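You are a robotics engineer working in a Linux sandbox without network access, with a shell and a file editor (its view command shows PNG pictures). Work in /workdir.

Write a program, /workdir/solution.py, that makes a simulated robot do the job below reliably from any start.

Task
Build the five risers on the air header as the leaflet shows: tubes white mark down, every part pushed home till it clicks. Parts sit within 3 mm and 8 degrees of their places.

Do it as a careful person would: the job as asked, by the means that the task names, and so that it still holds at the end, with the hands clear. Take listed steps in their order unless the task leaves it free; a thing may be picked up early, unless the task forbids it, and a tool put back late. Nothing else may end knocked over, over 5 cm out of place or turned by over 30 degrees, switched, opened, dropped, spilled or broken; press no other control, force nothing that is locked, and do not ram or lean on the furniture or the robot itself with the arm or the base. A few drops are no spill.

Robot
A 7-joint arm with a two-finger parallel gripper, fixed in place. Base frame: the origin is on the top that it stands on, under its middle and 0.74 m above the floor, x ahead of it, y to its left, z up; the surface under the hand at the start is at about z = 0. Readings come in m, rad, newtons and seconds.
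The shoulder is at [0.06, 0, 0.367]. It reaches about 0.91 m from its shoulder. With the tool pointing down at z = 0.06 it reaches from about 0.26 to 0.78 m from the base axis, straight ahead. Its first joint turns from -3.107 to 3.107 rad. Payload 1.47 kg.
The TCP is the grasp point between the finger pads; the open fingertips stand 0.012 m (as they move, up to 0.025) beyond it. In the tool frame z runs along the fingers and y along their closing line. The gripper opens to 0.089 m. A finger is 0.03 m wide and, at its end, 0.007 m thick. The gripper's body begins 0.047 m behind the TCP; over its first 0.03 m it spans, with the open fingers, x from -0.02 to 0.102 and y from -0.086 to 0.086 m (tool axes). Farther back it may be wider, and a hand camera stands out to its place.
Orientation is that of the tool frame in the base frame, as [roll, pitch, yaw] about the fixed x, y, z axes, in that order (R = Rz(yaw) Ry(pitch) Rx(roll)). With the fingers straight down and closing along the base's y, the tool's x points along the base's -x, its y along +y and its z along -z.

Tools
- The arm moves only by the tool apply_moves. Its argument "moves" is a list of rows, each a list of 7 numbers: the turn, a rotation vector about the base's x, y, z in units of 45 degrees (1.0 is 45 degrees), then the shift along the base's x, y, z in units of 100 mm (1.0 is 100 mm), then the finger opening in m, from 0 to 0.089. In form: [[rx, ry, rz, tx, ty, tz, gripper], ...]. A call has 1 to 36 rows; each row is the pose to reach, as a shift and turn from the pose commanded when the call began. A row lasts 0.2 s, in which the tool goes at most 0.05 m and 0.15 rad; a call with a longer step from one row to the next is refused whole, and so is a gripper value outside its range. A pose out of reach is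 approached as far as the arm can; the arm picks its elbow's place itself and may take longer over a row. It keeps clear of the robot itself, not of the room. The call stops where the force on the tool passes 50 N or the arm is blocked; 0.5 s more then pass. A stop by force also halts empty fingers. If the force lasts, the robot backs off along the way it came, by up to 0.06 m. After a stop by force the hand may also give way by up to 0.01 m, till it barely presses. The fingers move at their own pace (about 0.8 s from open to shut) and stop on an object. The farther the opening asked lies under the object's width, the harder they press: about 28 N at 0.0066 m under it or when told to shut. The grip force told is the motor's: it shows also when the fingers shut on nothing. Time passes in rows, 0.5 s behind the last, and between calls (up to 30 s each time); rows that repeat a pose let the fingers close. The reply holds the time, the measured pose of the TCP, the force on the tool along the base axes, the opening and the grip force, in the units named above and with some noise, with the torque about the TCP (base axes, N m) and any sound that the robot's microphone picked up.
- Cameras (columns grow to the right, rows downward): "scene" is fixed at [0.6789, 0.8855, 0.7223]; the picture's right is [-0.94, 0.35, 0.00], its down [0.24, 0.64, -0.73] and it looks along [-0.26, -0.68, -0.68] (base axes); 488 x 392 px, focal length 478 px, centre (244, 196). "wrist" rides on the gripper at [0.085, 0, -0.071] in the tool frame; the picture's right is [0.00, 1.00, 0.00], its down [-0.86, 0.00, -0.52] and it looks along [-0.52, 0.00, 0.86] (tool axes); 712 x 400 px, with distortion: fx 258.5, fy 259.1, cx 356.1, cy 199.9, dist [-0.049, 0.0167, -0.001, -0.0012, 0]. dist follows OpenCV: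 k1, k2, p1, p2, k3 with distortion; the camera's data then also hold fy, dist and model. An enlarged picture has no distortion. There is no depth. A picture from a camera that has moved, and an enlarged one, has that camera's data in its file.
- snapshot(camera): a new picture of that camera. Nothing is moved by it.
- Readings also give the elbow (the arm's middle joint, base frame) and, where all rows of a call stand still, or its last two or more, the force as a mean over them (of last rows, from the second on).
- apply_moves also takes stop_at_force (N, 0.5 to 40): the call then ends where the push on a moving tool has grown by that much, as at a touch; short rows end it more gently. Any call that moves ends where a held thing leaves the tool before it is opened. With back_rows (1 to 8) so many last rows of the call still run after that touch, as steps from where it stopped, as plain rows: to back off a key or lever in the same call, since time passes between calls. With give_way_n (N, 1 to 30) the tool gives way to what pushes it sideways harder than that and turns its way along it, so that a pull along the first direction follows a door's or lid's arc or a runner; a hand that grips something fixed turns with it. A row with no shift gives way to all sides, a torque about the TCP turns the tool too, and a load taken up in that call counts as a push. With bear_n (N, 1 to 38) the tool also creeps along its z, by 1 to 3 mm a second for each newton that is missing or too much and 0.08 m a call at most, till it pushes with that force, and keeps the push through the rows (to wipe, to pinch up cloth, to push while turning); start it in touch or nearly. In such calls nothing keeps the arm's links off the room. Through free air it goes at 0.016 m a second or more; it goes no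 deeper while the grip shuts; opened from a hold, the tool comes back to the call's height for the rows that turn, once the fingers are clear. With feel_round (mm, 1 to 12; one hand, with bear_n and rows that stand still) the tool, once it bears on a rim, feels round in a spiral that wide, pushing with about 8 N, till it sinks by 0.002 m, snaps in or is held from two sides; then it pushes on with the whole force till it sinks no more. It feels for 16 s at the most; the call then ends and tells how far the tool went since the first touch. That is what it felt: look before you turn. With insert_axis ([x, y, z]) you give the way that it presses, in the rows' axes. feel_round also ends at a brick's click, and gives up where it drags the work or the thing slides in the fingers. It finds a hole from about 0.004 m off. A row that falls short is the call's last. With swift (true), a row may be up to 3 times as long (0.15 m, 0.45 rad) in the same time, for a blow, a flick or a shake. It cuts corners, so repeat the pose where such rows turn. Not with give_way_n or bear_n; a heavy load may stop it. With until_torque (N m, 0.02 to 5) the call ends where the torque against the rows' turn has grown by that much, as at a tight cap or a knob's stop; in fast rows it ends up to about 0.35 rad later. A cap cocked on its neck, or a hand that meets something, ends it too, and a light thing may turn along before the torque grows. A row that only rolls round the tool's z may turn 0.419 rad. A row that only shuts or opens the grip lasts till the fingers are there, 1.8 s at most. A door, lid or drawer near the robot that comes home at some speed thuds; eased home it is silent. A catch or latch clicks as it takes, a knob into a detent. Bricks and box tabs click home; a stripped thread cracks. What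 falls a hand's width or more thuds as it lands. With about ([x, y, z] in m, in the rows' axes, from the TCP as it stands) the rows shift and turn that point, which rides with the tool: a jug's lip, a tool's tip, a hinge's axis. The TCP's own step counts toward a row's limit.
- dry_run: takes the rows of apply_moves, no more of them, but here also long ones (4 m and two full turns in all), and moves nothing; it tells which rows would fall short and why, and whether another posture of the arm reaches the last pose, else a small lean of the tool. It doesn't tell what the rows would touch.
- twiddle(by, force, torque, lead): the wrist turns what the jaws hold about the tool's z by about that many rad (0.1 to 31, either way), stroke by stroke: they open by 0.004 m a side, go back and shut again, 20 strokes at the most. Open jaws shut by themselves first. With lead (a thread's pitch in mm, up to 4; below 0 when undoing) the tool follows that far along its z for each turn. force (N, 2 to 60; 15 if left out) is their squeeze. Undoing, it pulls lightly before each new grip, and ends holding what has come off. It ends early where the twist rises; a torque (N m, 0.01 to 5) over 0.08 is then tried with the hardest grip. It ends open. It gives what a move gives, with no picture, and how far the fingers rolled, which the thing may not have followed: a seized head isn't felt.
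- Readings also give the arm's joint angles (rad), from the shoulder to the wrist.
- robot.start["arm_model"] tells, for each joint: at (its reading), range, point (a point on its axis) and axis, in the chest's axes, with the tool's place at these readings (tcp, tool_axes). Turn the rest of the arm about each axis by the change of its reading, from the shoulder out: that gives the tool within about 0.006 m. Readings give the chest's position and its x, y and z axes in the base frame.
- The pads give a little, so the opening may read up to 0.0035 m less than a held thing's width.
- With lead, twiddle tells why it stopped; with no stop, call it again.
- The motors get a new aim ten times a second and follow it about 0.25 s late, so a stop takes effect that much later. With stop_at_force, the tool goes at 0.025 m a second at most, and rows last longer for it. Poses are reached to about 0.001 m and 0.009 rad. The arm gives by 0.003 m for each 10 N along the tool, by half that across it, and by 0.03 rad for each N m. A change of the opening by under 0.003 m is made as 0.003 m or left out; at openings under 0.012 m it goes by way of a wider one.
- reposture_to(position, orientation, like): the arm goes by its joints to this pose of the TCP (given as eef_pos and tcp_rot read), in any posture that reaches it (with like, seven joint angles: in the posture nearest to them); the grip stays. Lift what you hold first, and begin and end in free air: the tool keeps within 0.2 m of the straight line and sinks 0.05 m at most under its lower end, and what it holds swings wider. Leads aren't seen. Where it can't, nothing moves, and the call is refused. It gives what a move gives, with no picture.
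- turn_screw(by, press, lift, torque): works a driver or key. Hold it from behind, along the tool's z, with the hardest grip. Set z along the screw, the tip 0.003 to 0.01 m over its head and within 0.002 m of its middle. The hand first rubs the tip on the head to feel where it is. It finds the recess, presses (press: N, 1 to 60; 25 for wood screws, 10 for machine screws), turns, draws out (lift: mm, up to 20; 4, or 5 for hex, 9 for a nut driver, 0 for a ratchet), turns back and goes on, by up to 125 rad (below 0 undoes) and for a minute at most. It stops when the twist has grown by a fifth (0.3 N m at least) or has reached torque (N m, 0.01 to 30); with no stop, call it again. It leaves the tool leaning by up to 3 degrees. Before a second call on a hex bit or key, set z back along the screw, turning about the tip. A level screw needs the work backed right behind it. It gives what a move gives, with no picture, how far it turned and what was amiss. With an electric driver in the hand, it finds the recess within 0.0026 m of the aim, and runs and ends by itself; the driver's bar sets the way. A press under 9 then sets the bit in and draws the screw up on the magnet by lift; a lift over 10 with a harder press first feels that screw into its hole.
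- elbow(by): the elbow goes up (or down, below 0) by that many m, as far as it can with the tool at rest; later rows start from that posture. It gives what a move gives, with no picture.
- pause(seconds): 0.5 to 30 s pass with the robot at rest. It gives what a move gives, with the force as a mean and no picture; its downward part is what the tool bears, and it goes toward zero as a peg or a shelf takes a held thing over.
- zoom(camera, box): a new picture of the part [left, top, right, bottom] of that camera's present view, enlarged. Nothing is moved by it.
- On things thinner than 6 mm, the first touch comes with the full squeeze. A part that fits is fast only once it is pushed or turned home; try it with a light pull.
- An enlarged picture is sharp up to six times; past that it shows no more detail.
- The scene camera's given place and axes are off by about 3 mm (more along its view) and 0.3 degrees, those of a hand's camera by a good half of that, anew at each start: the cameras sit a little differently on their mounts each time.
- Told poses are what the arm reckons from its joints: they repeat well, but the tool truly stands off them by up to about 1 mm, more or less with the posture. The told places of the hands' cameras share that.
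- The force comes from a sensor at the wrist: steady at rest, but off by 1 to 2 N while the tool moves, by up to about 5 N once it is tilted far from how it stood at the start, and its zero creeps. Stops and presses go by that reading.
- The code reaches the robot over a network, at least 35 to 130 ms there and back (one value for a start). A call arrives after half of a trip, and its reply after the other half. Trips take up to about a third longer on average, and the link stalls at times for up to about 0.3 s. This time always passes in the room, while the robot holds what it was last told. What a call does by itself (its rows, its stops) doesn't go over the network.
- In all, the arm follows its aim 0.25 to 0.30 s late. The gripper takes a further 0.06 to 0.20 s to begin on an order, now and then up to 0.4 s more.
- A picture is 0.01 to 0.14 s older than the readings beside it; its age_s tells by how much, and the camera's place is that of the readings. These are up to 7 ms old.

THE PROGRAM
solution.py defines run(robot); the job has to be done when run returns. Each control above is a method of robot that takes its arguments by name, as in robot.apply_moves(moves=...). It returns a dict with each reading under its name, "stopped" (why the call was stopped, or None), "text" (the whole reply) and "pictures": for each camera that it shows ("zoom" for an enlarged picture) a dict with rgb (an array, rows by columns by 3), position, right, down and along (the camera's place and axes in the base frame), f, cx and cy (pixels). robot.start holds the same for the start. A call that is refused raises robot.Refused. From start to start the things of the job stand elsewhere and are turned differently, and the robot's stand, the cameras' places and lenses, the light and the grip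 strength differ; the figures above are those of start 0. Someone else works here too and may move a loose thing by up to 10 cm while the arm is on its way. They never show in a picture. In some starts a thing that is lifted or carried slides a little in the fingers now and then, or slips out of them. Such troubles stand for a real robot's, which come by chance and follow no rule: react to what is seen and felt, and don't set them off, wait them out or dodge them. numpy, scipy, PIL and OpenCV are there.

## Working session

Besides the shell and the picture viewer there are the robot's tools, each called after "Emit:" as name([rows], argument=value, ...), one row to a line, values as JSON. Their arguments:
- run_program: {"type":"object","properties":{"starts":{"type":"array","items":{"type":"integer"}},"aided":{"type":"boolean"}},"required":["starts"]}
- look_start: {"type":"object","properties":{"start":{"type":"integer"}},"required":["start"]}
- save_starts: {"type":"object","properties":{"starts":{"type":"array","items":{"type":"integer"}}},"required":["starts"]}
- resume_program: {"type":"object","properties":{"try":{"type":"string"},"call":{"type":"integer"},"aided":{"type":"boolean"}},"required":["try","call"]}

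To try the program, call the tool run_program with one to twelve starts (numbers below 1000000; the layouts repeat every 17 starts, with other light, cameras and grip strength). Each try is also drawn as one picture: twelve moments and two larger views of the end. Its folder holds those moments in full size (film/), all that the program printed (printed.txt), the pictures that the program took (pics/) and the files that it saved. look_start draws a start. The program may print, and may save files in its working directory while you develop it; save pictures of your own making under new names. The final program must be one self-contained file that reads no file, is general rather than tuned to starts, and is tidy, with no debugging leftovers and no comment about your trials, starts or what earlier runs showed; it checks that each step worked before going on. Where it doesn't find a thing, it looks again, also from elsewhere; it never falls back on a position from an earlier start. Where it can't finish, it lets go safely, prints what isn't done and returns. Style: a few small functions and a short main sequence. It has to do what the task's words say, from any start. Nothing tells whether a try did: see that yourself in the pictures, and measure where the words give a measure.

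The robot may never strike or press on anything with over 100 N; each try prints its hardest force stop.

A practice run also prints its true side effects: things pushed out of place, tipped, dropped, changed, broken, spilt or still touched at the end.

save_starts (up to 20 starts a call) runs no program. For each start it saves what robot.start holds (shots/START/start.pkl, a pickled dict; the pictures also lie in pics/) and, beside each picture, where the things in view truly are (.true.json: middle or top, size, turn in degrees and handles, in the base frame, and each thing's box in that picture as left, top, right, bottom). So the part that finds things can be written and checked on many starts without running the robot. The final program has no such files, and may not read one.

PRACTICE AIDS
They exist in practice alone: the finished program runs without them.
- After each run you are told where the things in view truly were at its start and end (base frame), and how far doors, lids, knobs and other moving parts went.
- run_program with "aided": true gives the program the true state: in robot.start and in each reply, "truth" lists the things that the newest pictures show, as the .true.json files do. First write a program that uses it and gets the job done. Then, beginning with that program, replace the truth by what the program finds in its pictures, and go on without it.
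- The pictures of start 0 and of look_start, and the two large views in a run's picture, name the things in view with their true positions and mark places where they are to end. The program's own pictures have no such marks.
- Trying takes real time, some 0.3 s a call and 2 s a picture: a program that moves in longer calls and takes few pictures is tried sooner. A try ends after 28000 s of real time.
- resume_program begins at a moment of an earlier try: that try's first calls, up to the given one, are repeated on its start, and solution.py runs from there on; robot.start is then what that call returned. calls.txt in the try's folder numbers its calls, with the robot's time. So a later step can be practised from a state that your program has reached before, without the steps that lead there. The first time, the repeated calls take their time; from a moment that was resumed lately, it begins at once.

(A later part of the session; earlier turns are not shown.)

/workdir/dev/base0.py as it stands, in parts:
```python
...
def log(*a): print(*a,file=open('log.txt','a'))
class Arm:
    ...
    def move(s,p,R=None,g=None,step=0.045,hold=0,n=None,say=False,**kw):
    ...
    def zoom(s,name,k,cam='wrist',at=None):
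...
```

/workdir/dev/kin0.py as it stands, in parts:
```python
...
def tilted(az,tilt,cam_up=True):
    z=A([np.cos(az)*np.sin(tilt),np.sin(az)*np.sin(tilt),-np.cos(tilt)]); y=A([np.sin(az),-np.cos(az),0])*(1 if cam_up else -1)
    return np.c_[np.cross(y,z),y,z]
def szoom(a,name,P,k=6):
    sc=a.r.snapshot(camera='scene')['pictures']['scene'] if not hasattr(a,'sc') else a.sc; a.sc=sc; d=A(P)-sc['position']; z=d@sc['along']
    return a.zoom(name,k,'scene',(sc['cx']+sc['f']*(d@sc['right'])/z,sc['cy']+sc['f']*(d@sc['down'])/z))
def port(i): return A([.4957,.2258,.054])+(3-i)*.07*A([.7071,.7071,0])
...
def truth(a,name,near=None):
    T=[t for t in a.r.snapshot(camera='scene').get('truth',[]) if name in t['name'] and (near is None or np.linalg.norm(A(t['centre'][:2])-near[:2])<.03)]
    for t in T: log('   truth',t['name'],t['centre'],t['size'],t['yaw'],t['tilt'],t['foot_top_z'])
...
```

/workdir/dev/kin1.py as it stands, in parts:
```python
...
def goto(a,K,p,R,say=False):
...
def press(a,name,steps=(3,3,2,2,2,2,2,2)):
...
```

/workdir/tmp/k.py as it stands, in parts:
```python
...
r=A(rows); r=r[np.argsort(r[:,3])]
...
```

```bash
cd /workdir; tail -n 90 solution.py; ls runs/017_start0 runs/017_start0/pics runs/016_start0; cat runs/017_start0/log.txt | head -120
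```

```text
    for t in T: log('   truth',t['name'],t['centre'],t['size'],t['yaw'],t['tilt'],t['foot_top_z'])
def push(a,F=35,feel=3):
    a.move(a.cp-up*.022,stop_at_force=5,n=6)
    a.move(a.cp,bear_n=F,insert_axis=DOWN,feel_round=feel,n=2)
def tube(a,K,T,top,P,tilt=.6,az=np.pi/4):
    R=tilted(az,tilt); G=T+up*(top-.012)-R[:,2]*.014
    goto(a,K,G+up*.1-A([.03,.03,0]),R); a.move(G+up*.04,g=.03); a.move(G,hold=1); a.move(G,g=0,hold=3); a.move(G+up*.07)
    P=P+(G-T)-up*.005; h=max(P[2]+.05,a.cp[2])
    a.move([*a.cp[:2],h]); a.move([*P[:2],h]); a.move(P+up*.003,hold=2,say=True); push(a)
    a.move(a.p,g=.035,hold=2); a.move(a.cp+up*.06)
def lying(a,K,name,C,az,th,below,P,paz,g=.04,depth=.008):
    ax=A([np.cos(az),np.sin(az),0]); R=tilted(az+np.pi,th)
    hand=A([-.016,0,.0245])+depth*A([np.sin(th),0,-np.cos(th)]) if th>.3 else A([0,0,.0245-depth])
    G=A(C)-R@hand
    goto(a,K,G+up*.15,R); a.move(G+up*.03,g=g); a.move(G,hold=2,say=True,step=.01); szoom(a,name+'_pre',C); a.move(G,g=0,hold=3,say=True); a.move(G+up*.2); a.zoom(name+'_w',1.6,at=(356,275))
    R2=tilted(paz,np.pi/2-th,False); Q=P+up*below-R2@hand
    goto(a,K,Q+up*.1,R2); a.move(Q+up*.004,hold=2,say=True); a.zoom(name+'_w2',1.6,at=(356,275)); szoom(a,name+'_a',P); push(a); szoom(a,name+'_b',P)
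    a.move(a.p,g=g+.01,hold=2); a.move(a.cp-R2[:,2]*.05); a.move(a.cp+up*.1)
SHOULDER=A([.06,0,.367]); UPPER=A([.0525,0,.293]); FORE=A([-.0775,0,.3425]); WRIST=A([-.076,0,.2468]); FLIP=np.diag([-1.,-1,1])
LO=A([-3.054,-2.024,-3.054,-.052,-3.054,-1.658,-3.054]); HI=A([3.054,2.059,3.054,3.159,3.054,3.106,3.054])
EX,EY,EZ=np.eye(3)
def fk(q):
    F=[];R=np.eye(3)
    for j in range(7): R=R@rodr((EZ,EY)[j%2],q[...,j]); F.append(R)
    E=SHOULDER+F[2]@UPPER; W=E+F[3]@FORE
    return W+F[5]@WRIST,R@FLIP,E,W,F
def ik(p,R,n=72):
    q7=np.repeat(np.linspace(-2.9,2.9,n),2); s=np.tile([1,-1],n)
    F6=R@FLIP@rodr(EZ,-q7); d=p-F6@WRIST-SHOULDER
    c=((d*d).sum(1)-UPPER@UPPER-FORE@FORE)/(2*np.linalg.norm(UPPER)*np.linalg.norm(FORE))
    with np.errstate(invalid='ignore'):
        q4=.3998+np.arccos(c); d4=rodr(EY,-q4)@UPPER+FORE; d6=np.einsum('nji,nj->ni',F6,d)
        q6=-np.arctan2(d6[:,0],d6[:,2])+s*np.arccos(d4[:,2]/np.hypot(d6[:,0],d6[:,2]))
    q6=(q6+np.pi)%(2*np.pi)-np.pi
    F5=F6@rodr(EY,-q6); d5=np.einsum('nji,nj->ni',F5,d); q5=np.arctan2(-d5[:,1]/d4[:,0],d5[:,0]/d4[:,0])
    F3=F5@rodr(EZ,-q5)@rodr(EY,-q4); m=np.where(F3[:,2,0]<0,1,-1)
    q=np.c_[np.arctan2(m*F3[:,1,2],m*F3[:,0,2]),m*np.arccos(np.clip(F3[:,2,2],-1,1)),np.arctan2(m*F3[:,2,1],-m*F3[:,2,0]),q4,q5,q6,q7]
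    return q[((q>LO+.12)&(q<HI-.12)).all(1)]
def repo(a,q):
    p,R=fk(q)[:2]
    r=a.take(a.r.reposture_to(position=p.tolist(),orientation=Rot.from_matrix(R).as_euler('xyz').tolist(),like=q.tolist())); a.cp,a.cR=p,R
    if np.abs(a.q-q).max()>.15 or r['stopped']: log('repo off',(a.q-q).round(2),r['stopped'])
def goto(a,K,p,R,say=False):
    Q=ik(A(p,float),R); E=fk(Q)[2]
    q=Q[np.argmin(-E[:,2]*5+3*(Q[:,1]<-.4)+.15*np.abs(Q-a.q).sum(1)+.3/np.minimum(Q-LO,HI-Q)[:,4:].min(1)+5*(Q[:,5]>1.9)+5*(Q[:,5]<-1))]; q0=a.q.copy()
    path=np.linspace(q0,q,30); P=fk(path)[0]; log('goto',q.round(2),'minz %.3f'%P[:,2].min())
    n=int(np.ceil(np.abs(q-q0).max()/.6))
    f=0
    while f<1:
        for st in (1,1.5,.6,2.2,.3):
            g=min(1,f+st/n+1e-9)
            try: repo(a,q0+(q-q0)*g); f=g; break
            except a.r.Refused: log('refused',a.q,(q0+(q-q0)*g).round(2))
        else: raise Exception('stuck')
def push(a,F=35,feel=3):
    a.move(a.cp,bear_n=F,insert_axis=DOWN,feel_round=feel,n=2)
    if 'snap' not in a.last['text']: a.move(a.cp,bear_n=35,insert_axis=DOWN,give_way_n=2,n=12)
def lying(a,K,name,C,az,th,below,P,paz,g=.04,depth=.008,dy=0,skip=False):
    ax=A([np.cos(az),np.sin(az),0]); R=tilted(az+np.pi,th)
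    hand=A([-.016,0,.0245])+depth*A([np.sin(th),0,-np.cos(th)])+A([np.cos(th),0,np.sin(th)])*(depth/np.tan(th)-depth*np.tan(th))/2 if th>.3 else A([0,0,.0245-depth])
    G=A(C)-R@hand
    if not skip: goto(a,K,G+up*.16,R); a.move(G+up*.03,g=g); a.move(G,hold=2,step=.01); a.move(G,g=0,hold=3,say=True); a.move(G+up*.16); a.zoom(name+'_w',1.6,at=(356,275))
    R2=tilted(paz,np.pi/2-th,False); Q=P+up*below-R2@hand+R2[:,1]*dy*(a.last['opening']-.0208)/2
    goto(a,K,Q+up*.2,R2); a.move(Q+up*.004,hold=2); a.zoom(name+'_w2',1.6,at=(356,275)); szoom(a,name+'_a',P); push(a); szoom(a,name+'_b',P)
    a.move(a.p,g=g+.01,hold=2); a.move(a.cp-R2[:,2]*.05); a.move(a.cp+up*.15)
DATA=[]
def press(a,name,steps=(3,3,2,2,2,2,2,2)):
    r=a.move(a.cp,hold=2); F0=A(r['mean force']); T0=A(r['torque']); p0=a.p.copy(); e0=a.cp-a.p
    for d in steps:
        F=A(a.last['mean force'])-F0
        r=a.move(a.cp-up*d*.001+A([F[0],F[1],0])*.00025,hold=2); F=A(r['mean force'])-F0
        DATA.append((a.q.copy(),a.cp-a.p-e0,Rot.from_matrix(a.cR@a.R.T).as_rotvec(),F,A(r['torque'])-T0)); pickle.dump(DATA,open('C.pkl','wb'))
        log(name,'dp',((a.p-p0)*1000).round(1),'cmd',((a.cp-a.p)*1000).round(1),'F',F.round(1),'T',(A(r['torque'])-T0).round(2),'snap' in r['text'])
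        if 'snap' in r['text'] or F[2]>36 or r['stopped']: break
    a.move(a.p,hold=1)
def push(a,F=35,feel=3):
    z=a.p[2]; a.move(a.cp-up*.022,stop_at_force=4,n=6)
    if z-a.p[2]<.012: a.move(a.cp,bear_n=10,insert_axis=DOWN,feel_round=4,n=2)
    press(a,'')
def run(robot):
    a=Arm(robot);K=None; rad=np.radians
    truth(a,'white')
    R=tilted(rad(65),0); P=port(5)*[1,1,0]+up*(.118+.006)
    goto(a,K,P+up*.08,R); a.move(P,g=.04,hold=1); a.move(P,g=0,hold=2,say=True); press(a,'white'); a.move(a.cp,g=.04,hold=2); a.move(a.cp+up*.1)
    truth(a,'white')
    log('red1 as truth'); lying(a,K,'red1',[.254,.114,.01],rad(-79),rad(10),.028,port(2)+up*.060,rad(-25),g=.05,dy=-1)
    truth(a,'red-h')
    log('tube on white'); tube(a,K,rack(0,-.09),.057,port(5)+up*.064)
    log('tube on green'); tube(a,K,rack(0,-.045),.057,port(1)+up*.068)
    truth(a,'short')
runs/016_start0:
calls.txt
cap_a.pkl
cap_a.png
cap_b.pkl
cap_b.png
cap_w.pkl
cap_w.png
cap_w2.pkl
cap_w2.png
film
film.png
green_a.pkl
green_a.png
green_b.pkl
green_b.png
green_w2.pkl
green_w2.png
log.txt
pics
printed.txt
solution.py
white_a.pkl
white_a.png
white_b.pkl
white_b.png
white_w.pkl
white_w.png
white_w2.pkl
white_w2.png

runs/017_start0:
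C.pkl
calls.txt
film
film.png
log.txt
pics
printed.txt
red1_a.pkl
red1_a.png
red1_b.pkl
red1_b.png
red1_w.pkl
red1_w.png
red1_w2.pkl
red1_w2.png
solution.py

runs/017_start0/pics:
188_scene.json
188_scene.png
189_scene.json
189_scene.png
208_scene.json
208_scene.png
218_zoom.json
218_zoom.png
225_zoom.json
225_zoom.png
226_scene.json
226_scene.png
227_zoom.json
227_zoom.png
241_zoom.json
241_zoom.png
245_scene.json
245_scene.png
291_scene.json
291_scene.png
goto [-0.05 -0.17  0.42  2.61  0.11  0.7  -0.86] minz 0.189
t=276.4 p [396.1 126.8 124.4] err [-0.6 -0.   0.4] [-0.1 -0.   0. ] F [0.1, 0.1, 0.5] T [-0.03, 0.01, -0.01] open 0.0208 28.0 []
white dp [1.  0.1 0.1] cmd [-0.4 -0.1 -3.5] F [-3.6 -0.5  8.9] T [0.02 0.19 0.  ] False
white dp [1.1 0.3 0.1] cmd [-1.4 -0.4 -6.5] F [-4.3 -1.2 15.5] T [0.01 0.25 0.01] False
white dp [1.1 0.4 0. ] cmd [-2.5 -0.8 -8.4] F [-4.4 -1.1 19.9] T [ 0.03  0.26 -0.01] False
white dp [ 1.3  1.  -0.5] cmd [-3.8 -1.7 -9.9] F [-5.  -0.9 24.2] T [ 0.08  0.21 -0.07] False
white dp [ 0.6  0.7 -1.7] cmd [ -4.3  -1.6 -10.7] F [-3.2 -0.1 23.7] T [ 0.08  0.15 -0.07] False
white dp [ 0.5  0.7 -3.3] cmd [ -5.   -1.6 -11.1] F [-2.8  0.4 24.2] T [ 0.06  0.23 -0.07] False
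white dp [ 0.4  1.  -5.1] cmd [ -5.6  -1.8 -11.3] F [-2.  -0.  24.5] T [-0.02  0.13 -0.06] False
white dp [ 0.3  1.4 -6.8] cmd [ -6.   -2.2 -11.6] F [-2.2 -0.4 26.1] T [-0.02  0.09 -0.04] False
red1 as truth
goto [-1.16 -0.39  1.21  2.69 -2.35 -0.8   0.78] minz 0.186
t=302.7 p [254.3 111.3  27.1] err [-0.2  0.1  0.9] [0. 0. 0.] F [0.3, 0.5, 0.3] T [-0.1, 0.04, 0.01] open 0.0331 27.3 []
goto [ 0.08  0.35  0.96  2.19 -1.74  1.56 -0.78] minz 0.183
t=313.9 p [528.6 277.1 144.8] err [ 0.7  0.5 17.9] [ 0.1 -0.  -0.1] F [-0.6, 0.4, 0.6] T [-0.05, 0.0, -0.08] open 0.0331 27.8 ["stopped in row 4: the force on the tool changed by as much as was asked; the commanded pose now lies on the row's line, as far along as the tool got"]
t=322.1 p [524.8 273.5 130.5] err [ -3.8  -3.6 -14.3] [-0.6 -1.3 -0.3] F [-0.7, -0.1, 1.4] T [-0.04, 0.09, -0.05] open 0.0331 27.6 ['the tool went since the first touch: [-0.0039, -0.0033, -0.0143]', 'stopped in row 2: it sank and bears again, or is held from two sides; the commanded pose is now the measured one']
 dp [ 0.1  0.1 -0.1] cmd [-0.2 -0.1 -2.9] F [-2.2 -1.2  5.9] T [-0.08 -0.01 -0.02] False
 dp [ 0.3  0.1 -0.2] cmd [-1.  -0.4 -5.8] F [-4.1 -1.5 11.7] T [-0.14 -0.1  -0.04] False
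 dp [ 0.2  0.2 -0.3] cmd [-1.9 -0.9 -7.7] F [-4.4 -2.2 15.4] T [-0.15 -0.13 -0.05] False
 dp [-0.2  0.  -0.4] cmd [-2.6 -1.2 -9.6] F [-3.2 -1.8 18.1] T [-0.1  -0.2   0.02] False
 dp [-0.3 -0.2 -0.5] cmd [ -3.3  -1.5 -11.5] F [-3.4 -1.3 21.5] T [-0.1  -0.26 -0.03] False
 dp [-0.4  0.1 -0.5] cmd [ -4.   -2.1 -13.5] F [-3.5 -1.9 25.2] T [-0.12 -0.3  -0.01] False
 dp [-0.5 -0.1 -0.6] cmd [ -4.8  -2.4 -15.4] F [-3.6 -1.5 28.3] T [-0.09 -0.42 -0.01] False
 dp [-0.8 -0.3 -0.8] cmd [ -5.4  -2.6 -17.2] F [-2.8 -1.4 31.7] T [-0.07 -0.46 -0.01] False
t=336.7 p [480.  293.5 139.4] err [-0.2 -0.6  0.3] [ 0.4 -0.1  0.1] F [0.0, 0.0, 0.2] T [-0.02, 0.05, -0.04] open 0.0604 0.0 ['heard: thud']
   truth red-handled valve [0.208, 0.069, 0.012] [0.021, 0.033, 0.056] 88.0 90 [-0.003, 0.027]
   truth red-handled valve [0.471, 0.308, 0.017] [0.021, 0.033, 0.056] 53.0 90 [0.0, 0.033]
tube on white
goto [ 0.3   0.74  0.29  1.81 -0.37  0.04  0.04] minz 0.101
t=353.8 p [391.  121.4 173.3] err [-0.1  0.2  0.7] [ 0.1  0.1 -0. ] F [-0.3, 0.5, 0.2] T [-0.1, -0.02, -0.05] open 0.0127 28.1 []
t=355.6 p [391.2 121.3 157.5] err [0.1 0.1 6.9] [ 0.   0.1 -0.1] F [-0.4, 0.3, 0.5] T [-0.04, -0.05, -0.04] open 0.0127 28.3 ["stopped in row 6: the force on the tool changed by as much as was asked; the commanded pose now lies on the row's line, as far along as the tool got"]
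 dp [ 0.9  0.7 -0.9] cmd [-0.8 -0.6 -2.2] F [-1.1  0.1  7.8] T [-0.06 -0.05 -0.01] False
 dp [ 1.1  0.5 -1. ] cmd [-1.3 -0.4 -5.1] F [-2.8  0.  16.2] T [0.1  0.1  0.02] False
 dp [ 1.2  0.7 -1. ] cmd [-2.1 -0.6 -7.1] F [-3.8 -0.8 22.6] T [0.04 0.15 0.  ] False
 dp [ 1.2  0.8 -1.1] cmd [-3.  -0.9 -9. ] F [-3.6 -0.7 27.2] T [0.12 0.11 0.01] False
 dp [ 1.6  1.1 -1.1] cmd [ -4.3  -1.4 -11. ] F [-3.8 -0.5 32. ] T [0.18 0.05 0.02] False
 dp [ 1.4  1.4 -1.4] cmd [ -5.1  -1.8 -12.7] F [-3.1 -0.4 34.8] T [ 0.27 -0.08  0.02] False
 dp [ 1.1  1.2 -3.8] cmd [ -5.6  -1.7 -12.3] F [-2.7 -0.4 34.3] T [0.26 0.03 0.01] False
 dp [ 1.   1.3 -4.1] cmd [ -6.1  -1.9 -14. ] F [-2.7 -0.6 38.2] T [0.24 0.   0.01] False
tube on green
goto [ 0.63  0.74 -0.05  1.7   0.89  0.17 -1.02] minz 0.157
t=382.2 p [589.1 319.4 176.8] err [-0.   0.2  0.2] [-0.1 -0.1  0.1] F [-0.2, 0.3, 0.1] T [-0.07, -0.01, -0.02] open 0.0127 27.6 []
t=384.1 p [589.4 319.6 161.7] err [0.3 0.4 7.1] [-0.1 -0.1  0.1] F [-0.5, 0.3, 1.3] T [-0.09, 0.05, -0.02] open 0.0127 27.7 ["stopped in row 6: the force on the tool changed by as much as was asked; the commanded pose now lies on the row's line, as far along as the tool got"]
 dp [ 0.2  0.  -0.2] cmd [-0.1  0.  -2.8] F [-0.7 -0.2  3.3] T [ 0.01 -0.03 -0.01] False
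 dp [ 0.4  0.5 -0.5] cmd [-0.5 -0.5 -5.5] F [-1.3 -0.5  7.1] T [0.01 0.01 0.  ] False
 dp [ 0.5  0.8 -0.8] cmd [-0.9 -1.  -7.2] F [-1.7 -1.   9.8] T [0.   0.05 0.02] False
 dp [ 0.9  0.6 -1.2] cmd [-1.7 -1.  -8.8] F [-1.8 -0.8 11.7] T [-0.04  0.05  0.01] False
 dp [ 0.8  0.7 -1.2] cmd [ -2.1  -1.3 -10.8] F [-1.9 -1.2 13.7] T [-0.01  0.03  0.  ] False
 dp [ 0.3  0.5 -1.7] cmd [ -2.   -1.4 -12.3] F [-3.  -1.  16.2] T [-0.02  0.09 -0.01] True
   truth short blue tube [0.688, 0.46, 0.031] [0.013, 0.013, 0.052] -135.0 0 [0.005, 0.057]
   truth short blue tube [0.396, 0.127, 0.132] [0.013, 0.013, 0.052] -137.0 0 [0.106, 0.158]
   truth short blue tube [0.396, 0.127, 0.062] [0.013, 0.013, 0.052] -136.0 0 [0.036, 0.088]
   truth short blue tube [0.72, 0.429, 0.031] [0.013, 0.013, 0.052] -135.0 0 [0.005, 0.057]
```

```bash
cd /workdir; cat runs/016_start0/log.txt; ls runs/007_start0 runs/006_start0
```

```text
green
goto [ 0.1   0.31  0.74  2.14 -1.92  1.   -0.86] minz 0.191
refused [-1.588 -0.618  1.112  2.669 -1.735 -0.555  0.838] [-1.03 -0.32  1.    2.49 -1.8  -0.05  0.28]
refused [-1.588 -0.618  1.112  2.669 -1.735 -0.555  0.838] [-0.75 -0.17  0.93  2.4  -1.83  0.21 -0.01]
refused [-1.283 -0.464  1.065  2.557 -1.765 -0.272  0.501] [-0.7  -0.13  0.92  2.39 -1.83  0.27 -0.06]
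refused [-1.283 -0.464  1.065  2.557 -1.765 -0.272  0.501] [-0.41  0.02  0.86  2.3  -1.87  0.53 -0.35]
t=198.8 p [572.8 327.4  87.9] err [ -1.5   0.8 -32. ] [-0.9 -7.2 -0.8] F [4.8, 5.1, 0.3] T [0.18, 0.22, 0.04] open 0.0208 27.5 ['the tool went since the first touch: [-0.0018, 0.0, -0.025]', 'heard: snap', 'stops so far: 1, the hardest at 65 N', 'stopped in row 2: the force on the tool passed its limit at 65 N (the readings are from after the stop); the commanded pose is now the measured one']
t=200.9 p [572.9 328.   88.1] err [0.1 0.6 0.2] [ 0.1 -0.2 -0. ] F [-0.9, 2.7, 0.5] T [-0.08, 0.03, -0.21] open 0.0499 0.1 ['stops so far: 1, the hardest at 65 N']
t=202.1 p [526.4 331.2 107.4] err [ 0.4 -0.3  2.4] [ 0.  -1.8 -0.1] F [-0.3, 0.2, 0.0] T [-0.03, 0.01, -0.03] open 0.0504 0.1 ['stops so far: 1, the hardest at 65 N']
t=203.5 p [526.3 331.7 257.5] err [0.3 0.2 2.5] [-0.  -1.7 -0.1] F [0.0, 0.5, 0.1] T [-0.04, 0.04, -0.09] open 0.0504 0.1 ['stops so far: 1, the hardest at 65 N']
   truth green-banded check valve [0.594, 0.325, 0.097] [0.021, 0.02, 0.05] 84.0 0 [0.072, 0.122]
white flipped
goto [ 1.19  0.55 -0.69  1.92 -2.78 -0.99 -0.45] minz 0.107
t=210.8 p [341.  217.8  56. ] err [ 0.9 -0.2 -0.2] [-0.1 -0.   0.1] F [0.3, 0.2, 0.0] T [-0.03, 0.04, 0.0] open 0.0504 0.1 ['stops so far: 1, the hardest at 65 N']
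t=212.4 p [340.6 218.4  26.7] err [0.5 0.4 0.5] [ 0.  -0.   0.1] F [-0.6, 0.4, -0.3] T [-0.07, -0.08, 0.01] open 0.0504 0.0 ['stops so far: 1, the hardest at 65 N']
t=214.2 p [340.1 217.4  26.8] err [ 0.  -0.6  0.6] [ 0.  -0.   0.1] F [-0.6, 0.4, 0.2] T [-0.07, -0.1, 0.01] open 0.0329 28.3 ['stops so far: 1, the hardest at 65 N']
t=215.6 p [339.4 218.  186.4] err [-0.7  0.   0.2] [-0.1  0.   0.2] F [-0.3, 0.0, -0.8] T [-0.03, -0.03, 0.0] open 0.0329 27.7 ['stops so far: 1, the hardest at 65 N']
goto [ 0.6  -0.38  0.51  2.89 -1.42  1.24 -0.61] minz 0.166
t=223.4 p [379.  128.2 117.8] err [-0.4  0.  -0.1] [ 0.1 -0.   0.1] F [-0.3, 0.4, -0.2] T [-0.03, 0.03, -0.07] open 0.0329 28.0 ['stops so far: 1, the hardest at 65 N']
t=240.5 p [376.8 128.6  99.6] err [ -2.6   0.4 -18.3] [ 0.2 -3.1 -0.1] F [0.5, 0.9, 16.4] T [-0.09, -0.21, -0.08] open 0.0329 28.3 ["out of reach, approached as far as the arm can: row 2 (row 2: the arm would meet the robot's body; short by 0.0 m and 0.0 rad)", 'the tool went since the first touch: [-0.0021, 0.0001, -0.0009]', 'stops so far: 1, the hardest at 65 N']
t=241.8 p [376.9 128.8  99.5] err [ 0.1  0.2 -0.1] [-0.  -0.  -0.1] F [-0.3, 0.3, 20.6] T [-0.09, -0.23, -0.09] open 0.0329 28.0 ["out of reach, approached as far as the arm can: row 1 (row 1: the arm would meet the robot's body; short by 0.0 m and 0.0 rad)", 'stops so far: 1, the hardest at 65 N']
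t=244.1 p [377.3 128.6  99.5] err [ 0.4 -0.2  0. ] [-0.  -0.1  0.1] F [0.0, 0.4, 0.3] T [-0.02, 0.05, -0.08] open 0.0595 0.0 ['stops so far: 1, the hardest at 65 N']
t=244.9 p [357.6 136.   97.6] err [ 25.3 -13.6 -10.6] [0.3 0.9 0.1] F [0.1, 0.1, 0.0] T [-0.03, 0.02, -0.05] open 0.0595 0.0 ["out of reach, approached as far as the arm can: row 1 (row 1: the arm would meet the robot's body; short by 0.007 m and 0.0 rad)", 'stops so far: 1, the hardest at 65 N']
t=246.4 p [358.  136.2 248. ] err [0.4 0.2 0.4] [-0.1  0.1  0.1] F [-0.5, 0.3, 0.2] T [-0.03, 0.04, -0.04] open 0.0595 0.2 ['stops so far: 1, the hardest at 65 N']
cap
goto [ 0.15  0.18  0.72  2.41 -1.28  0.8   2.25] minz 0.179
t=254.5 p [426.7 272.4  61.3] err [0.1 0.9 0.2] [-0.  -0.1 -0.2] F [-0.5, 0.4, 0.7] T [-0.05, 0.01, -0.04] open 0.0396 0.1 ['stops so far: 1, the hardest at 65 N']
t=256.1 p [426.5 271.6  31.3] err [-0.1  0.1  0.2] [-0.  -0.1 -0.2] F [-0.2, 0.2, 0.0] T [-0.04, -0.02, -0.02] open 0.0396 0.1 ['stops so far: 1, the hardest at 65 N']
t=257.9 p [426.5 271.6  31.3] err [-0.1  0.1  0.2] [-0.  -0.1 -0.1] F [-0.2, 0.2, 0.2] T [-0.05, -0.03, -0.03] open 0.0208 28.2 ['stops so far: 1, the hardest at 65 N']
t=259.3 p [426.7 271.  190.9] err [ 0.1 -0.5 -0.2] [ 0.  -0.  -0.1] F [0.1, 0.5, 0.7] T [-0.04, 0.08, -0.06] open 0.0208 28.3 ['stops so far: 1, the hardest at 65 N']
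goto [-0.19 -0.21  0.94  2.37 -0.97  0.8  -1.27] minz 0.191
t=270.2 p [476.9 234.7 137.7] err [ 0.3  0.  -0.2] [ 0.  -0.  -0.1] F [-0.1, 0.0, 0.4] T [0.01, 0.05, 0.0] open 0.0208 27.7 ['stops so far: 1, the hardest at 65 N']
t=278.7 p [473.9 237.1  74. ] err [ -2.7   2.4 -63.9] [-4.5 -9.5 -2.7] F [-0.6, 0.3, 1.5] T [-0.06, -0.02, -0.02] open 0.0124 27.5 ['the tool went since the first touch: [-0.0037, 0.0018, -0.0592]', 'heard: snap', 'stops so far: 1, the hardest at 65 N', 'stopped in row 2: it sank and bears again, or is held from two sides; the commanded pose is now the measured one']
t=280.3 p [473.9 237.1  74. ] err [0. 0. 0.] [0. 0. 0.] F [-0.1, 0.3, 0.2] T [-0.03, 0.03, -0.05] open 0.0496 0.1 ['stops so far: 1, the hardest at 65 N']
t=281.4 p [438.9 252.8 105.2] err [-0.3 -0.5 -0.9] [ 0.  -0.   0.2] F [0.1, 0.3, 0.2] T [-0.02, 0.05, -0.08] open 0.0496 0.0 ['stops so far: 1, the hardest at 65 N']
t=282.8 p [439.3 253.7 255.7] err [ 0.1  0.4 -0.4] [0.1 0.1 0.2] F [-0.2, 0.5, 0.9] T [-0.01, 0.08, -0.05] open 0.0496 0.0 ['stops so far: 1, the hardest at 65 N']
   truth black end cap [0.495, 0.226, 0.111] [0.021, 0.02, 0.026] 64.0 0 [0.098, 0.124]
runs/006_start0:
calls.txt
film
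film.png
log.txt
pics
printed.txt
s0a.pkl
s0a.png
s0b.pkl
s0b.png
s0c.pkl
s0c.png
s1a.pkl
s1a.png
s1b.pkl
s1b.png
s1c.pkl
s1c.png
s2a.pkl
s2a.png
s2b.pkl
s2b.png
s2c.pkl
s2c.png
s3a.pkl
s3a.png
s3b.pkl
s3b.png
s3c.pkl
s3c.png
solution.py
w0.pkl
w0.png
w1.pkl
w1.png
w2.pkl
w2.png
w3.pkl
w3.png

runs/007_start0:
calls.txt
film
film.png
green_pre.pkl
green_pre.png
green_w.pkl
green_w.png
l1.pkl
l1.png
l2.pkl
l2.png
l3.pkl
l3.png
l4.pkl
l4.png
log.txt
pics
printed.txt
reds.pkl
reds.png
solution.py
top_cap.pkl
top_cap.png
top_red1.pkl
top_red1.png
top_red2.pkl
top_red2.png
top_white.pkl
top_white.png
white.pkl
white.png
```

View /workdir/start0/pics/000_scene.png

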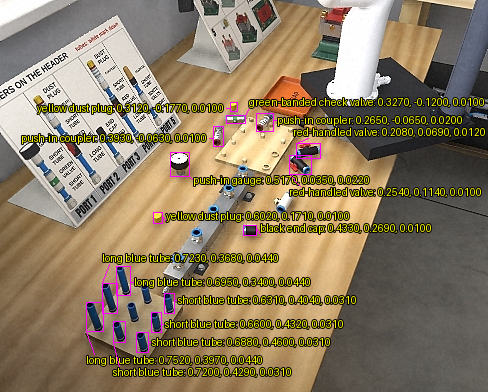

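```bash
cd /workdir; python3 -c "
import cv2,numpy as np
I=[cv2.imread('runs/007_start0/%s.png'%n) for n in ['top_red1','top_red2','top_white','top_cap']]
print([i.shape for i in I])
cv2.imwrite('tmp/a.png',np.vstack([np.hstack(I[:2]),np.hstack(I[2:])]))
I=[cv2.imread('runs/007_start0/%s.png'%n) for n in ['l1','l2','l3','l4']]
print([i.shape for i in I])
cv2.imwrite('tmp/b.png',np.vstack([np.hstack(I[:2]),np.hstack(I[2:])]))
"
```

```text
[(398, 712, 3), (398, 712, 3), (398, 712, 3), (398, 712, 3)]
[(392, 488, 3), (392, 488, 3), (392, 488, 3), (392, 488, 3)]
```

View /workdir/tmp/a.png

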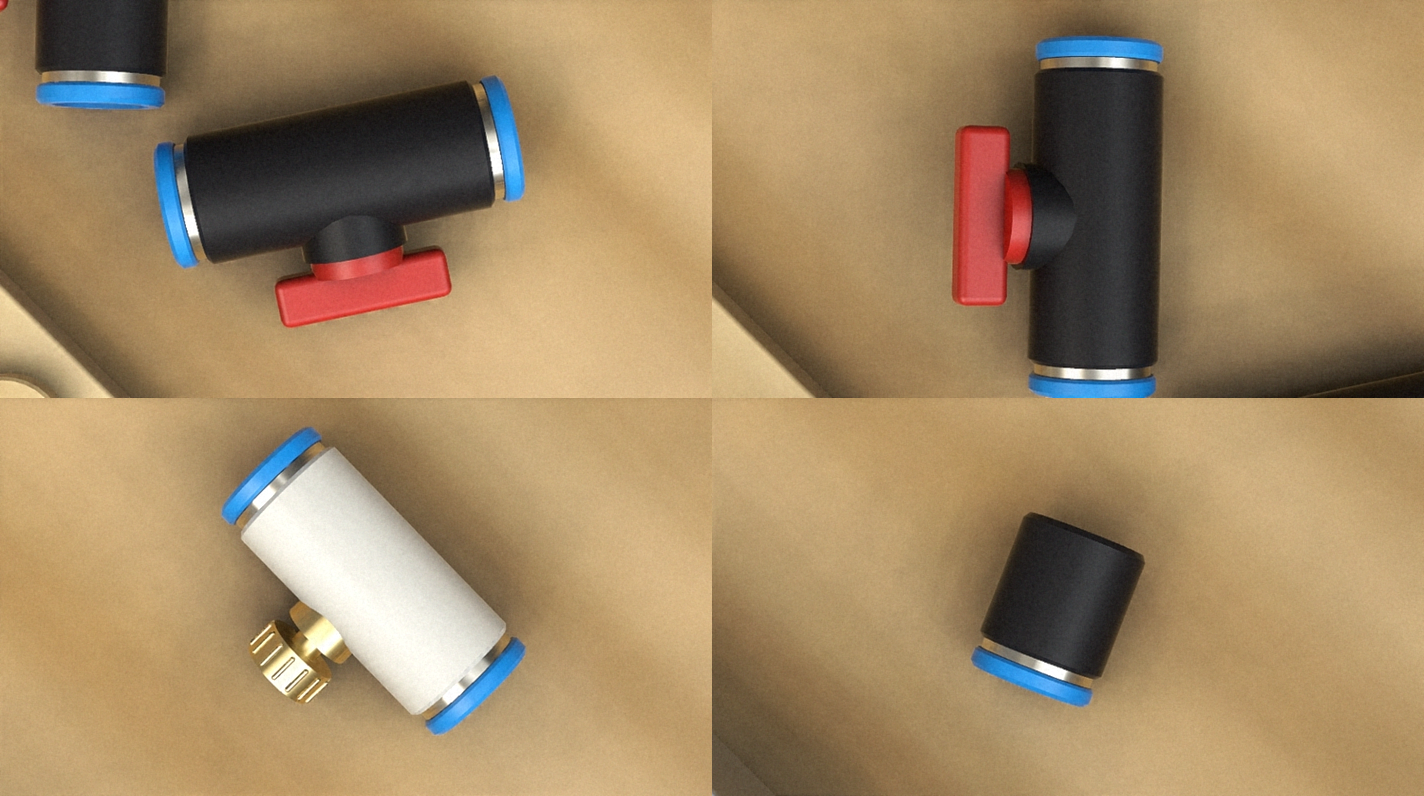

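View /workdir/tmp/b.png

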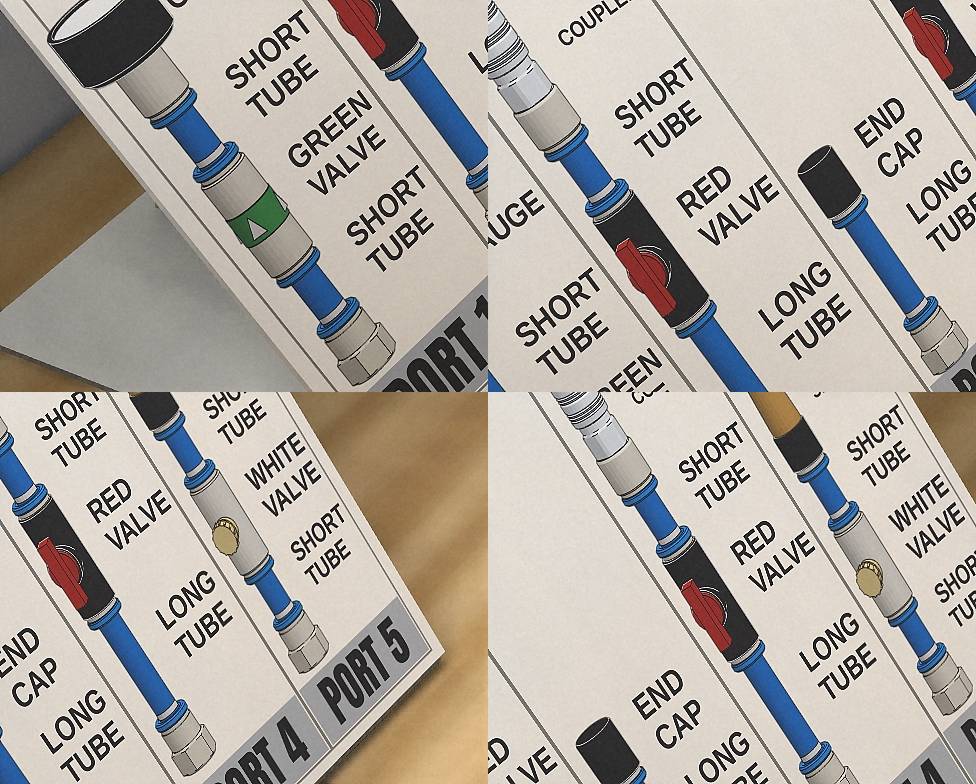

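```bash
cd /workdir; sed -n '183,250p' runs/017_start0/calls.txt | cut -c1-150; python3 -c "
import cv2,numpy as np
I=[cv2.imread('runs/%s.png'%n) for n in ['016_start0/white_a','016_start0/white_b','017_start0/red1_a','017_start0/red1_b']]
cv2.imwrite('tmp/a.png',np.vstack([np.hstack(I[:2]),np.hstack(I[2:])]))
"
```

```text
183 302.7 s apply_moves
184 304.4 s apply_moves
185 304.4 s zoom
186 305.9 s reposture_to
187 307.5 s reposture_to
188 309.0 s reposture_to
189 310.4 s reposture_to
190 312.4 s apply_moves
191 312.5 s zoom
192 312.6 s snapshot
193 312.6 s zoom
194 313.9 s apply_moves
195 322.1 s apply_moves
196 323.3 s apply_moves
197 324.6 s apply_moves
198 325.8 s apply_moves
199 327.0 s apply_moves
200 328.2 s apply_moves
201 329.4 s apply_moves
202 330.6 s apply_moves
203 331.8 s apply_moves
204 333.0 s apply_moves
205 334.0 s apply_moves
206 334.1 s zoom
207 335.7 s apply_moves
208 336.7 s apply_moves
209 338.2 s apply_moves
210 338.3 s snapshot
211 339.7 s reposture_to
212 341.2 s reposture_to
213 342.6 s reposture_to
214 343.8 s apply_moves
215 344.8 s apply_moves
216 346.6 s apply_moves
217 347.8 s apply_moves
218 349.0 s apply_moves
219 352.3 s apply_moves
220 353.8 s apply_moves
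221 355.6 s apply_moves
222 356.8 s apply_moves
223 358.1 s apply_moves
224 359.3 s apply_moves
225 360.5 s apply_moves
226 361.7 s apply_moves
227 362.9 s apply_moves
228 364.1 s apply_moves
229 365.3 s apply_moves
230 366.5 s apply_moves
231 367.6 s apply_moves
232 369.3 s apply_moves
233 370.3 s apply_moves
234 371.9 s reposture_to
235 373.4 s reposture_to
236 374.5 s apply_moves
237 375.6 s apply_moves
238 377.4 s apply_moves
239 378.4 s apply_moves
240 379.6 s apply_moves
241 380.8 s apply_moves
242 382.2 s apply_moves
243 384.1 s apply_moves
244 385.3 s apply_moves
245 386.5 s apply_moves
246 387.7 s apply_moves
247 388.9 s apply_moves
248 390.1 s apply_moves
249 391.4 s apply_moves
250 392.6 s apply_moves
```

View /workdir/tmp/a.png

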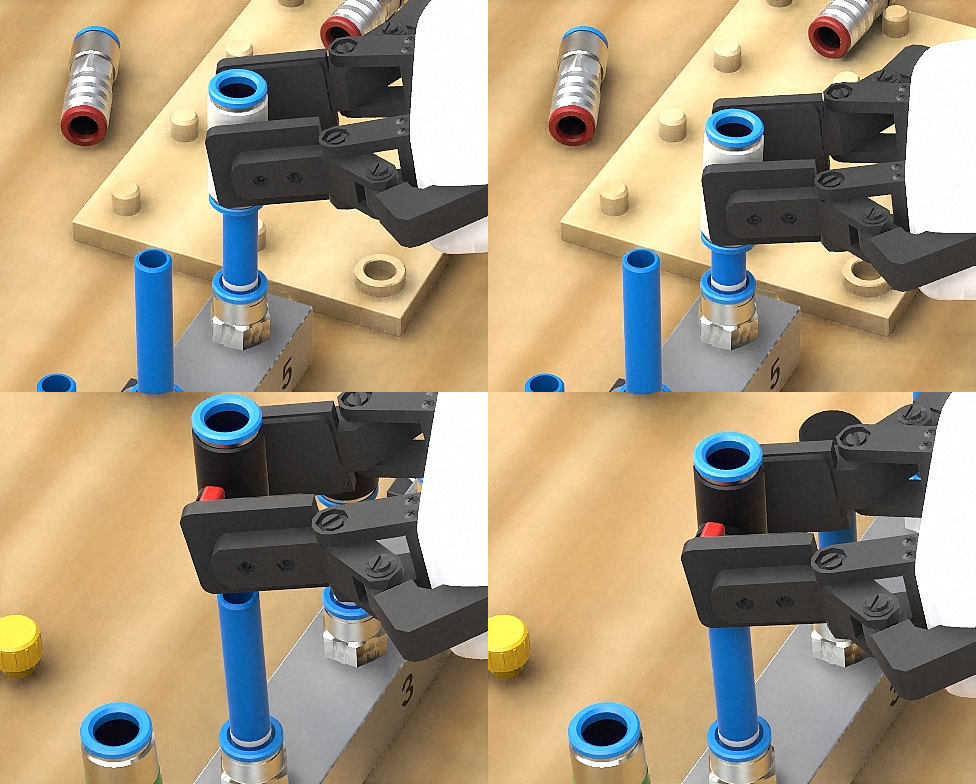

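```bash
cd /workdir; cat > dev/r.py <<'E'
def twist(a,name,P,top,az0,az1):
    R=tilted(az0,0); G=P*[1,1,0]+up*(top+.004)
    goto(a,None,G+up*.08,R); a.move(G,g=.045,hold=1); a.move(G,g=0,hold=2,say=True); szoom(a,name+'_0',G-up*.03)
    a.move(G,tilted(az1,0),hold=2,say=True); szoom(a,name+'_1',G-up*.03)
    press(a,name); szoom(a,name+'_2',G-up*.03); a.move(a.cp,g=.045,hold=2); a.move(a.cp+up*.1)
def run(robot):
    a=Arm(robot);K=None; rad=np.radians
    a.move(a.p,g=.07,hold=2); a.move(a.cp+up*.15,step=.02)
    truth(a,'red-h')
    twist(a,'red',port(2),.154,rad(65),rad(135))
    truth(a,'red-h')
    twist(a,'white',port(5),.122,rad(65),rad(-45+360)-2*np.pi+np.pi)
    truth(a,'white')
E
cat dev/base0.py dev/kin0.py dev/kin1.py dev/r.py > solution.py
```

```text
(no output)
```

Emit:
resume_program(try="017_start0", call=205, aided=true)

```text
start 0: the program ran to its end; ended at 388 s after 47 calls; force stops 0; side effects: none; picture: runs/018_start0/film.png
truly, at the start (base frame, m): short blue tube middle [0.688, 0.46, 0.031], turned -135.0 degrees; green-banded check valve middle [0.327, -0.12, 0.01], turned -107.0 degrees; short blue tube middle [0.66, 0.432, 0.031], turned -135.0 degrees; push-in gauge middle [0.517, 0.035, 0.022], turned 122.0 degrees; long blue tube middle [0.752, 0.397, 0.044], turned -135.0 degrees; red-handled valve middle [0.208, 0.069, 0.012], turned 88.0 degrees; short blue tube middle [0.631, 0.404, 0.031], turned -135.0 degrees; push-in coupler middle [0.393, -0.063, 0.01], turned 157.0 degrees; yellow dust plug middle [0.602, 0.171, 0.01], turned 108.0 degrees; long blue tube middle [0.723, 0.368, 0.044], turned -135.0 degrees; black end cap middle [0.433, 0.269, 0.01], turned -111.0 degrees; long blue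 tube middle [0.695, 0.34, 0.044], turned -135.0 degrees; red-handled valve middle [0.254, 0.114, 0.01], turned 11.0 degrees; short blue tube middle [0.72, 0.429, 0.031], turned -135.0 degrees; push-in coupler middle [0.265, -0.065, 0.02], turned 131.0 degrees; yellow dust plug middle [0.312, -0.177, 0.01], turned 116.0 degrees
truly, at the end (base frame, m): short blue tube middle [0.688, 0.46, 0.031], turned -135.0 degrees; green-banded check valve middle [0.594, 0.325, 0.098], turned 83.0 degrees; short blue tube middle [0.66, 0.432, 0.031], turned -135.0 degrees; push-in gauge middle [0.517, 0.035, 0.022], turned 122.0 degrees; long blue tube middle [0.544, 0.276, 0.075], turned -120.0 degrees; red-handled valve middle [0.208, 0.069, 0.012], turned 88.0 degrees; short blue tube middle [0.396, 0.127, 0.062], turned -136.0 degrees; push-in coupler middle [0.393, -0.063, 0.01], turned 157.0 degrees; yellow dust plug middle [0.602, 0.171, 0.01], turned 108.0 degrees; long blue tube middle [0.495, 0.226, 0.075], turned -135.0 degrees; black end cap middle [0.495, 0.226, 0.111], turned 65.0 degrees; long blue tube middle [0.445, 0.177, 0.075], turned -136.0 degrees; red-handled valve middle [0.553, 0.149, 0.01], turned -53.0 degrees; short blue tube middle [0.72, 0.429, 0.031], turned -135.0 degrees; push-in coupler middle [0.265, -0.065, 0.02], turned 131.0 degrees; yellow dust plug middle [0.312, -0.177, 0.01], turned 116.0 degrees
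```

```bash
cd /workdir; cat runs/018_start0/log.txt; python3 -c "
import cv2,numpy as np
I=[cv2.imread('runs/018_start0/%s.png'%n) for n in ['red_0','red_1','red_2','white_0','white_1','white_2']]
cv2.imwrite('tmp/a.png',np.vstack([np.hstack(I[:3]),np.hstack(I[3:])]))
"
```

```text
   truth red-handled valve [0.208, 0.069, 0.012] [0.021, 0.033, 0.056] 88.0 90 [-0.003, 0.027]
   truth red-handled valve [0.553, 0.149, 0.01] [0.021, 0.033, 0.056] -53.0 90 [-0.003, 0.022]
goto [ 0.06  0.43  0.52  1.8  -0.25  0.98 -0.45] minz 0.198
t=345.2 p [545.2 275.4 158.1] err [0.  0.1 0.1] [-0.2  0.1  0.1] F [-0.4, 0.0, 0.1] T [-0.01, -0.07, 0.0] open 0.0 22.1 []
t=348.1 p [545.4 274.9 158.8] err [ 0.2 -0.4  0.8] [-0.2 -0.1 -0.2] F [-0.4, 0.2, 0.3] T [-0.03, -0.08, 0.0] open 0.0 22.7 []
red dp [-0.1  0.3 -3.3] cmd [-0.1  0.1 -0.5] F [ 0.5  0.2 -0.2] T [-0.08  0.11  0.  ] False
red dp [-0.1  0.1 -6.5] cmd [ 0.   0.3 -0.3] F [ 0.3  0.  -0.4] T [-0.05  0.05  0.  ] False
red dp [-0.1  0.3 -8.5] cmd [ 0.1  0.1 -0.3] F [ 0.3  0.1 -0.3] T [-0.06  0.11  0.  ] False
red dp [ -0.3   0.3 -10.5] cmd [ 0.4  0.2 -0.3] F [-0.  -0.2 -0.1] T [0.01 0.   0.  ] False
red dp [ -0.3   0.1 -12.6] cmd [ 0.4  0.3 -0.2] F [ 0.   0.1 -0.2] T [-0.06  0.03 -0.01] False
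red dp [ -0.3   0.3 -14.4] cmd [ 0.4  0.1 -0.4] F [ 0.1  0.1 -0.2] T [-0.03  0.07  0.  ] False
red dp [ -0.1   0.3 -16.6] cmd [ 0.2  0.2 -0.2] F [ 0.1 -0.   0. ] T [0.01 0.08 0.  ] False
red dp [ -0.2   0.1 -18.5] cmd [ 0.3  0.4 -0.3] F [ 0.5  0.1 -0.2] T [-0.08  0.1  -0.01] False
   truth red-handled valve [0.208, 0.069, 0.012] [0.021, 0.033, 0.056] 88.0 90 [-0.003, 0.027]
   truth red-handled valve [0.553, 0.149, 0.01] [0.021, 0.033, 0.056] -53.0 90 [-0.003, 0.022]
goto [-0.35 -0.22  0.72  2.6   0.22  0.72 -0.94] minz 0.206
t=370.4 p [396.6 127.5 126.1] err [-0.1  0.7  0.1] [-0. -0. -0.] F [-0.5, 0.7, 0.7] T [-0.11, -0.06, 0.0] open 0.0204 28.0 []
t=373.3 p [396.5 127.7 126. ] err [-0.2  0.9  0. ] [ 0.1  0.2 -0. ] F [-1.3, 0.1, 0.7] T [-0.05, 0.01, 0.0] open 0.0204 27.7 []
white dp [ 1.1 -0.1  0.1] cmd [-0.9 -0.8 -3.1] F [-3.7 -0.9 10.8] T [-0.05  0.18  0.  ] False
white dp [ 1.3 -0.1  0.1] cmd [-2.  -1.  -6.1] F [-4.7 -1.8 19.4] T [-0.15  0.24 -0.04] False
white dp [ 1.4 -0.1  0.1] cmd [-3.3 -1.5 -8.1] F [-5.  -2.  24.8] T [-0.16  0.29 -0.05] False
white dp [ 1.5 -0.3  0. ] cmd [ -4.6  -1.8 -10. ] F [-5.1 -1.8 29.6] T [-0.17  0.27 -0.06] False
white dp [ 0.7 -0.4 -3.1] cmd [-5.1 -2.1 -8.9] F [-1.9 -0.8 25.1] T [-0.2   0.12 -0.03] False
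white dp [ 1.1 -0.4 -3.2] cmd [ -6.   -2.3 -10.8] F [-3.6 -0.8 30.9] T [-0.12  0.18 -0.02] False
white dp [ 1.3 -0.7 -4.1] cmd [ -7.1  -2.2 -11.9] F [-3.2 -1.2 32.8] T [-0.22  0.11 -0.03] False
white dp [ 1.4 -0.9 -5.4] cmd [ -8.   -2.3 -12.6] F [-3.1 -0.8 35.4] T [-0.21  0.06  0.02] False
```

View /workdir/tmp/a.png

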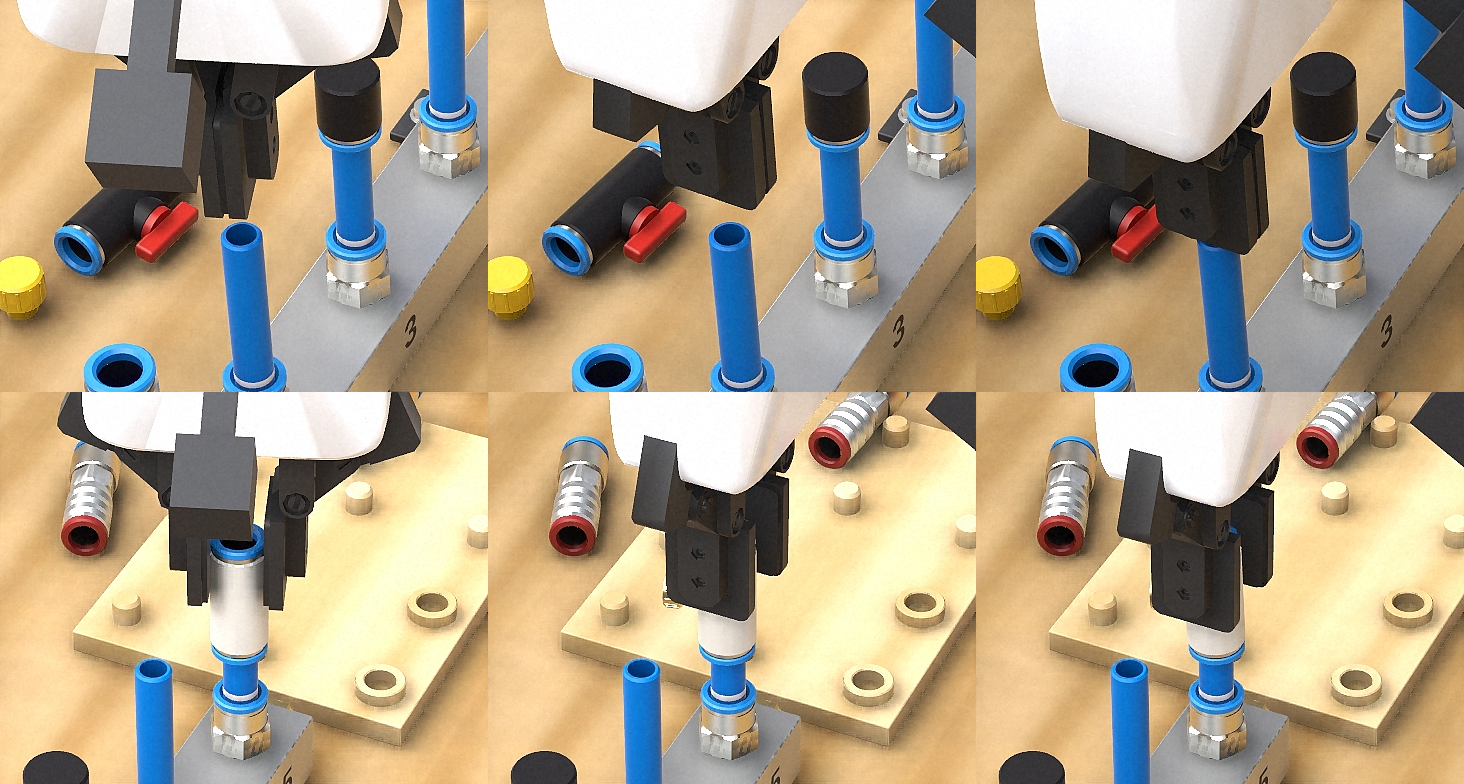

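```bash
cd /workdir; tail -5 runs/018_start0/calls.txt; cat > dev/r.py <<'E'
def twist(a,name,P,top,az0,az1):
    R=tilted(az0,0); G=P*[1,1,0]+up*(top+.004)
    goto(a,None,G+up*.08,R); a.move(G,g=.045,hold=1); a.move(G,g=0,hold=2,say=True); szoom(a,name+'_0',G-up*.03)
    a.move(G,tilted(az1,0),hold=2,say=True); szoom(a,name+'_1',G-up*.03)
    press(a,name); szoom(a,name+'_2',G-up*.03); a.move(a.cp,hold=2); a.move(G+up*.006,hold=2,say=True);a.move(G,hold=2); a.move(a.cp,g=.045,hold=2); a.move(a.cp+up*.1)
def run(robot):
    a=Arm(robot);K=None; rad=np.radians
    twist(a,'white',port(5),.122,rad(135),rad(135-180))
    szoom(a,'end',port(5)+up*.04)
    log([t for t in a.r.zoom(camera='scene',box=[220,120,290,180]).get('truth',[]) if 'white' in t['name']])
E
cat dev/base0.py dev/kin0.py dev/kin1.py dev/r.py > solution.py
```

```text
248 385.3 s apply_moves
249 385.4 s zoom
250 387.0 s apply_moves
251 388.4 s apply_moves
252 388.4 s snapshot
```

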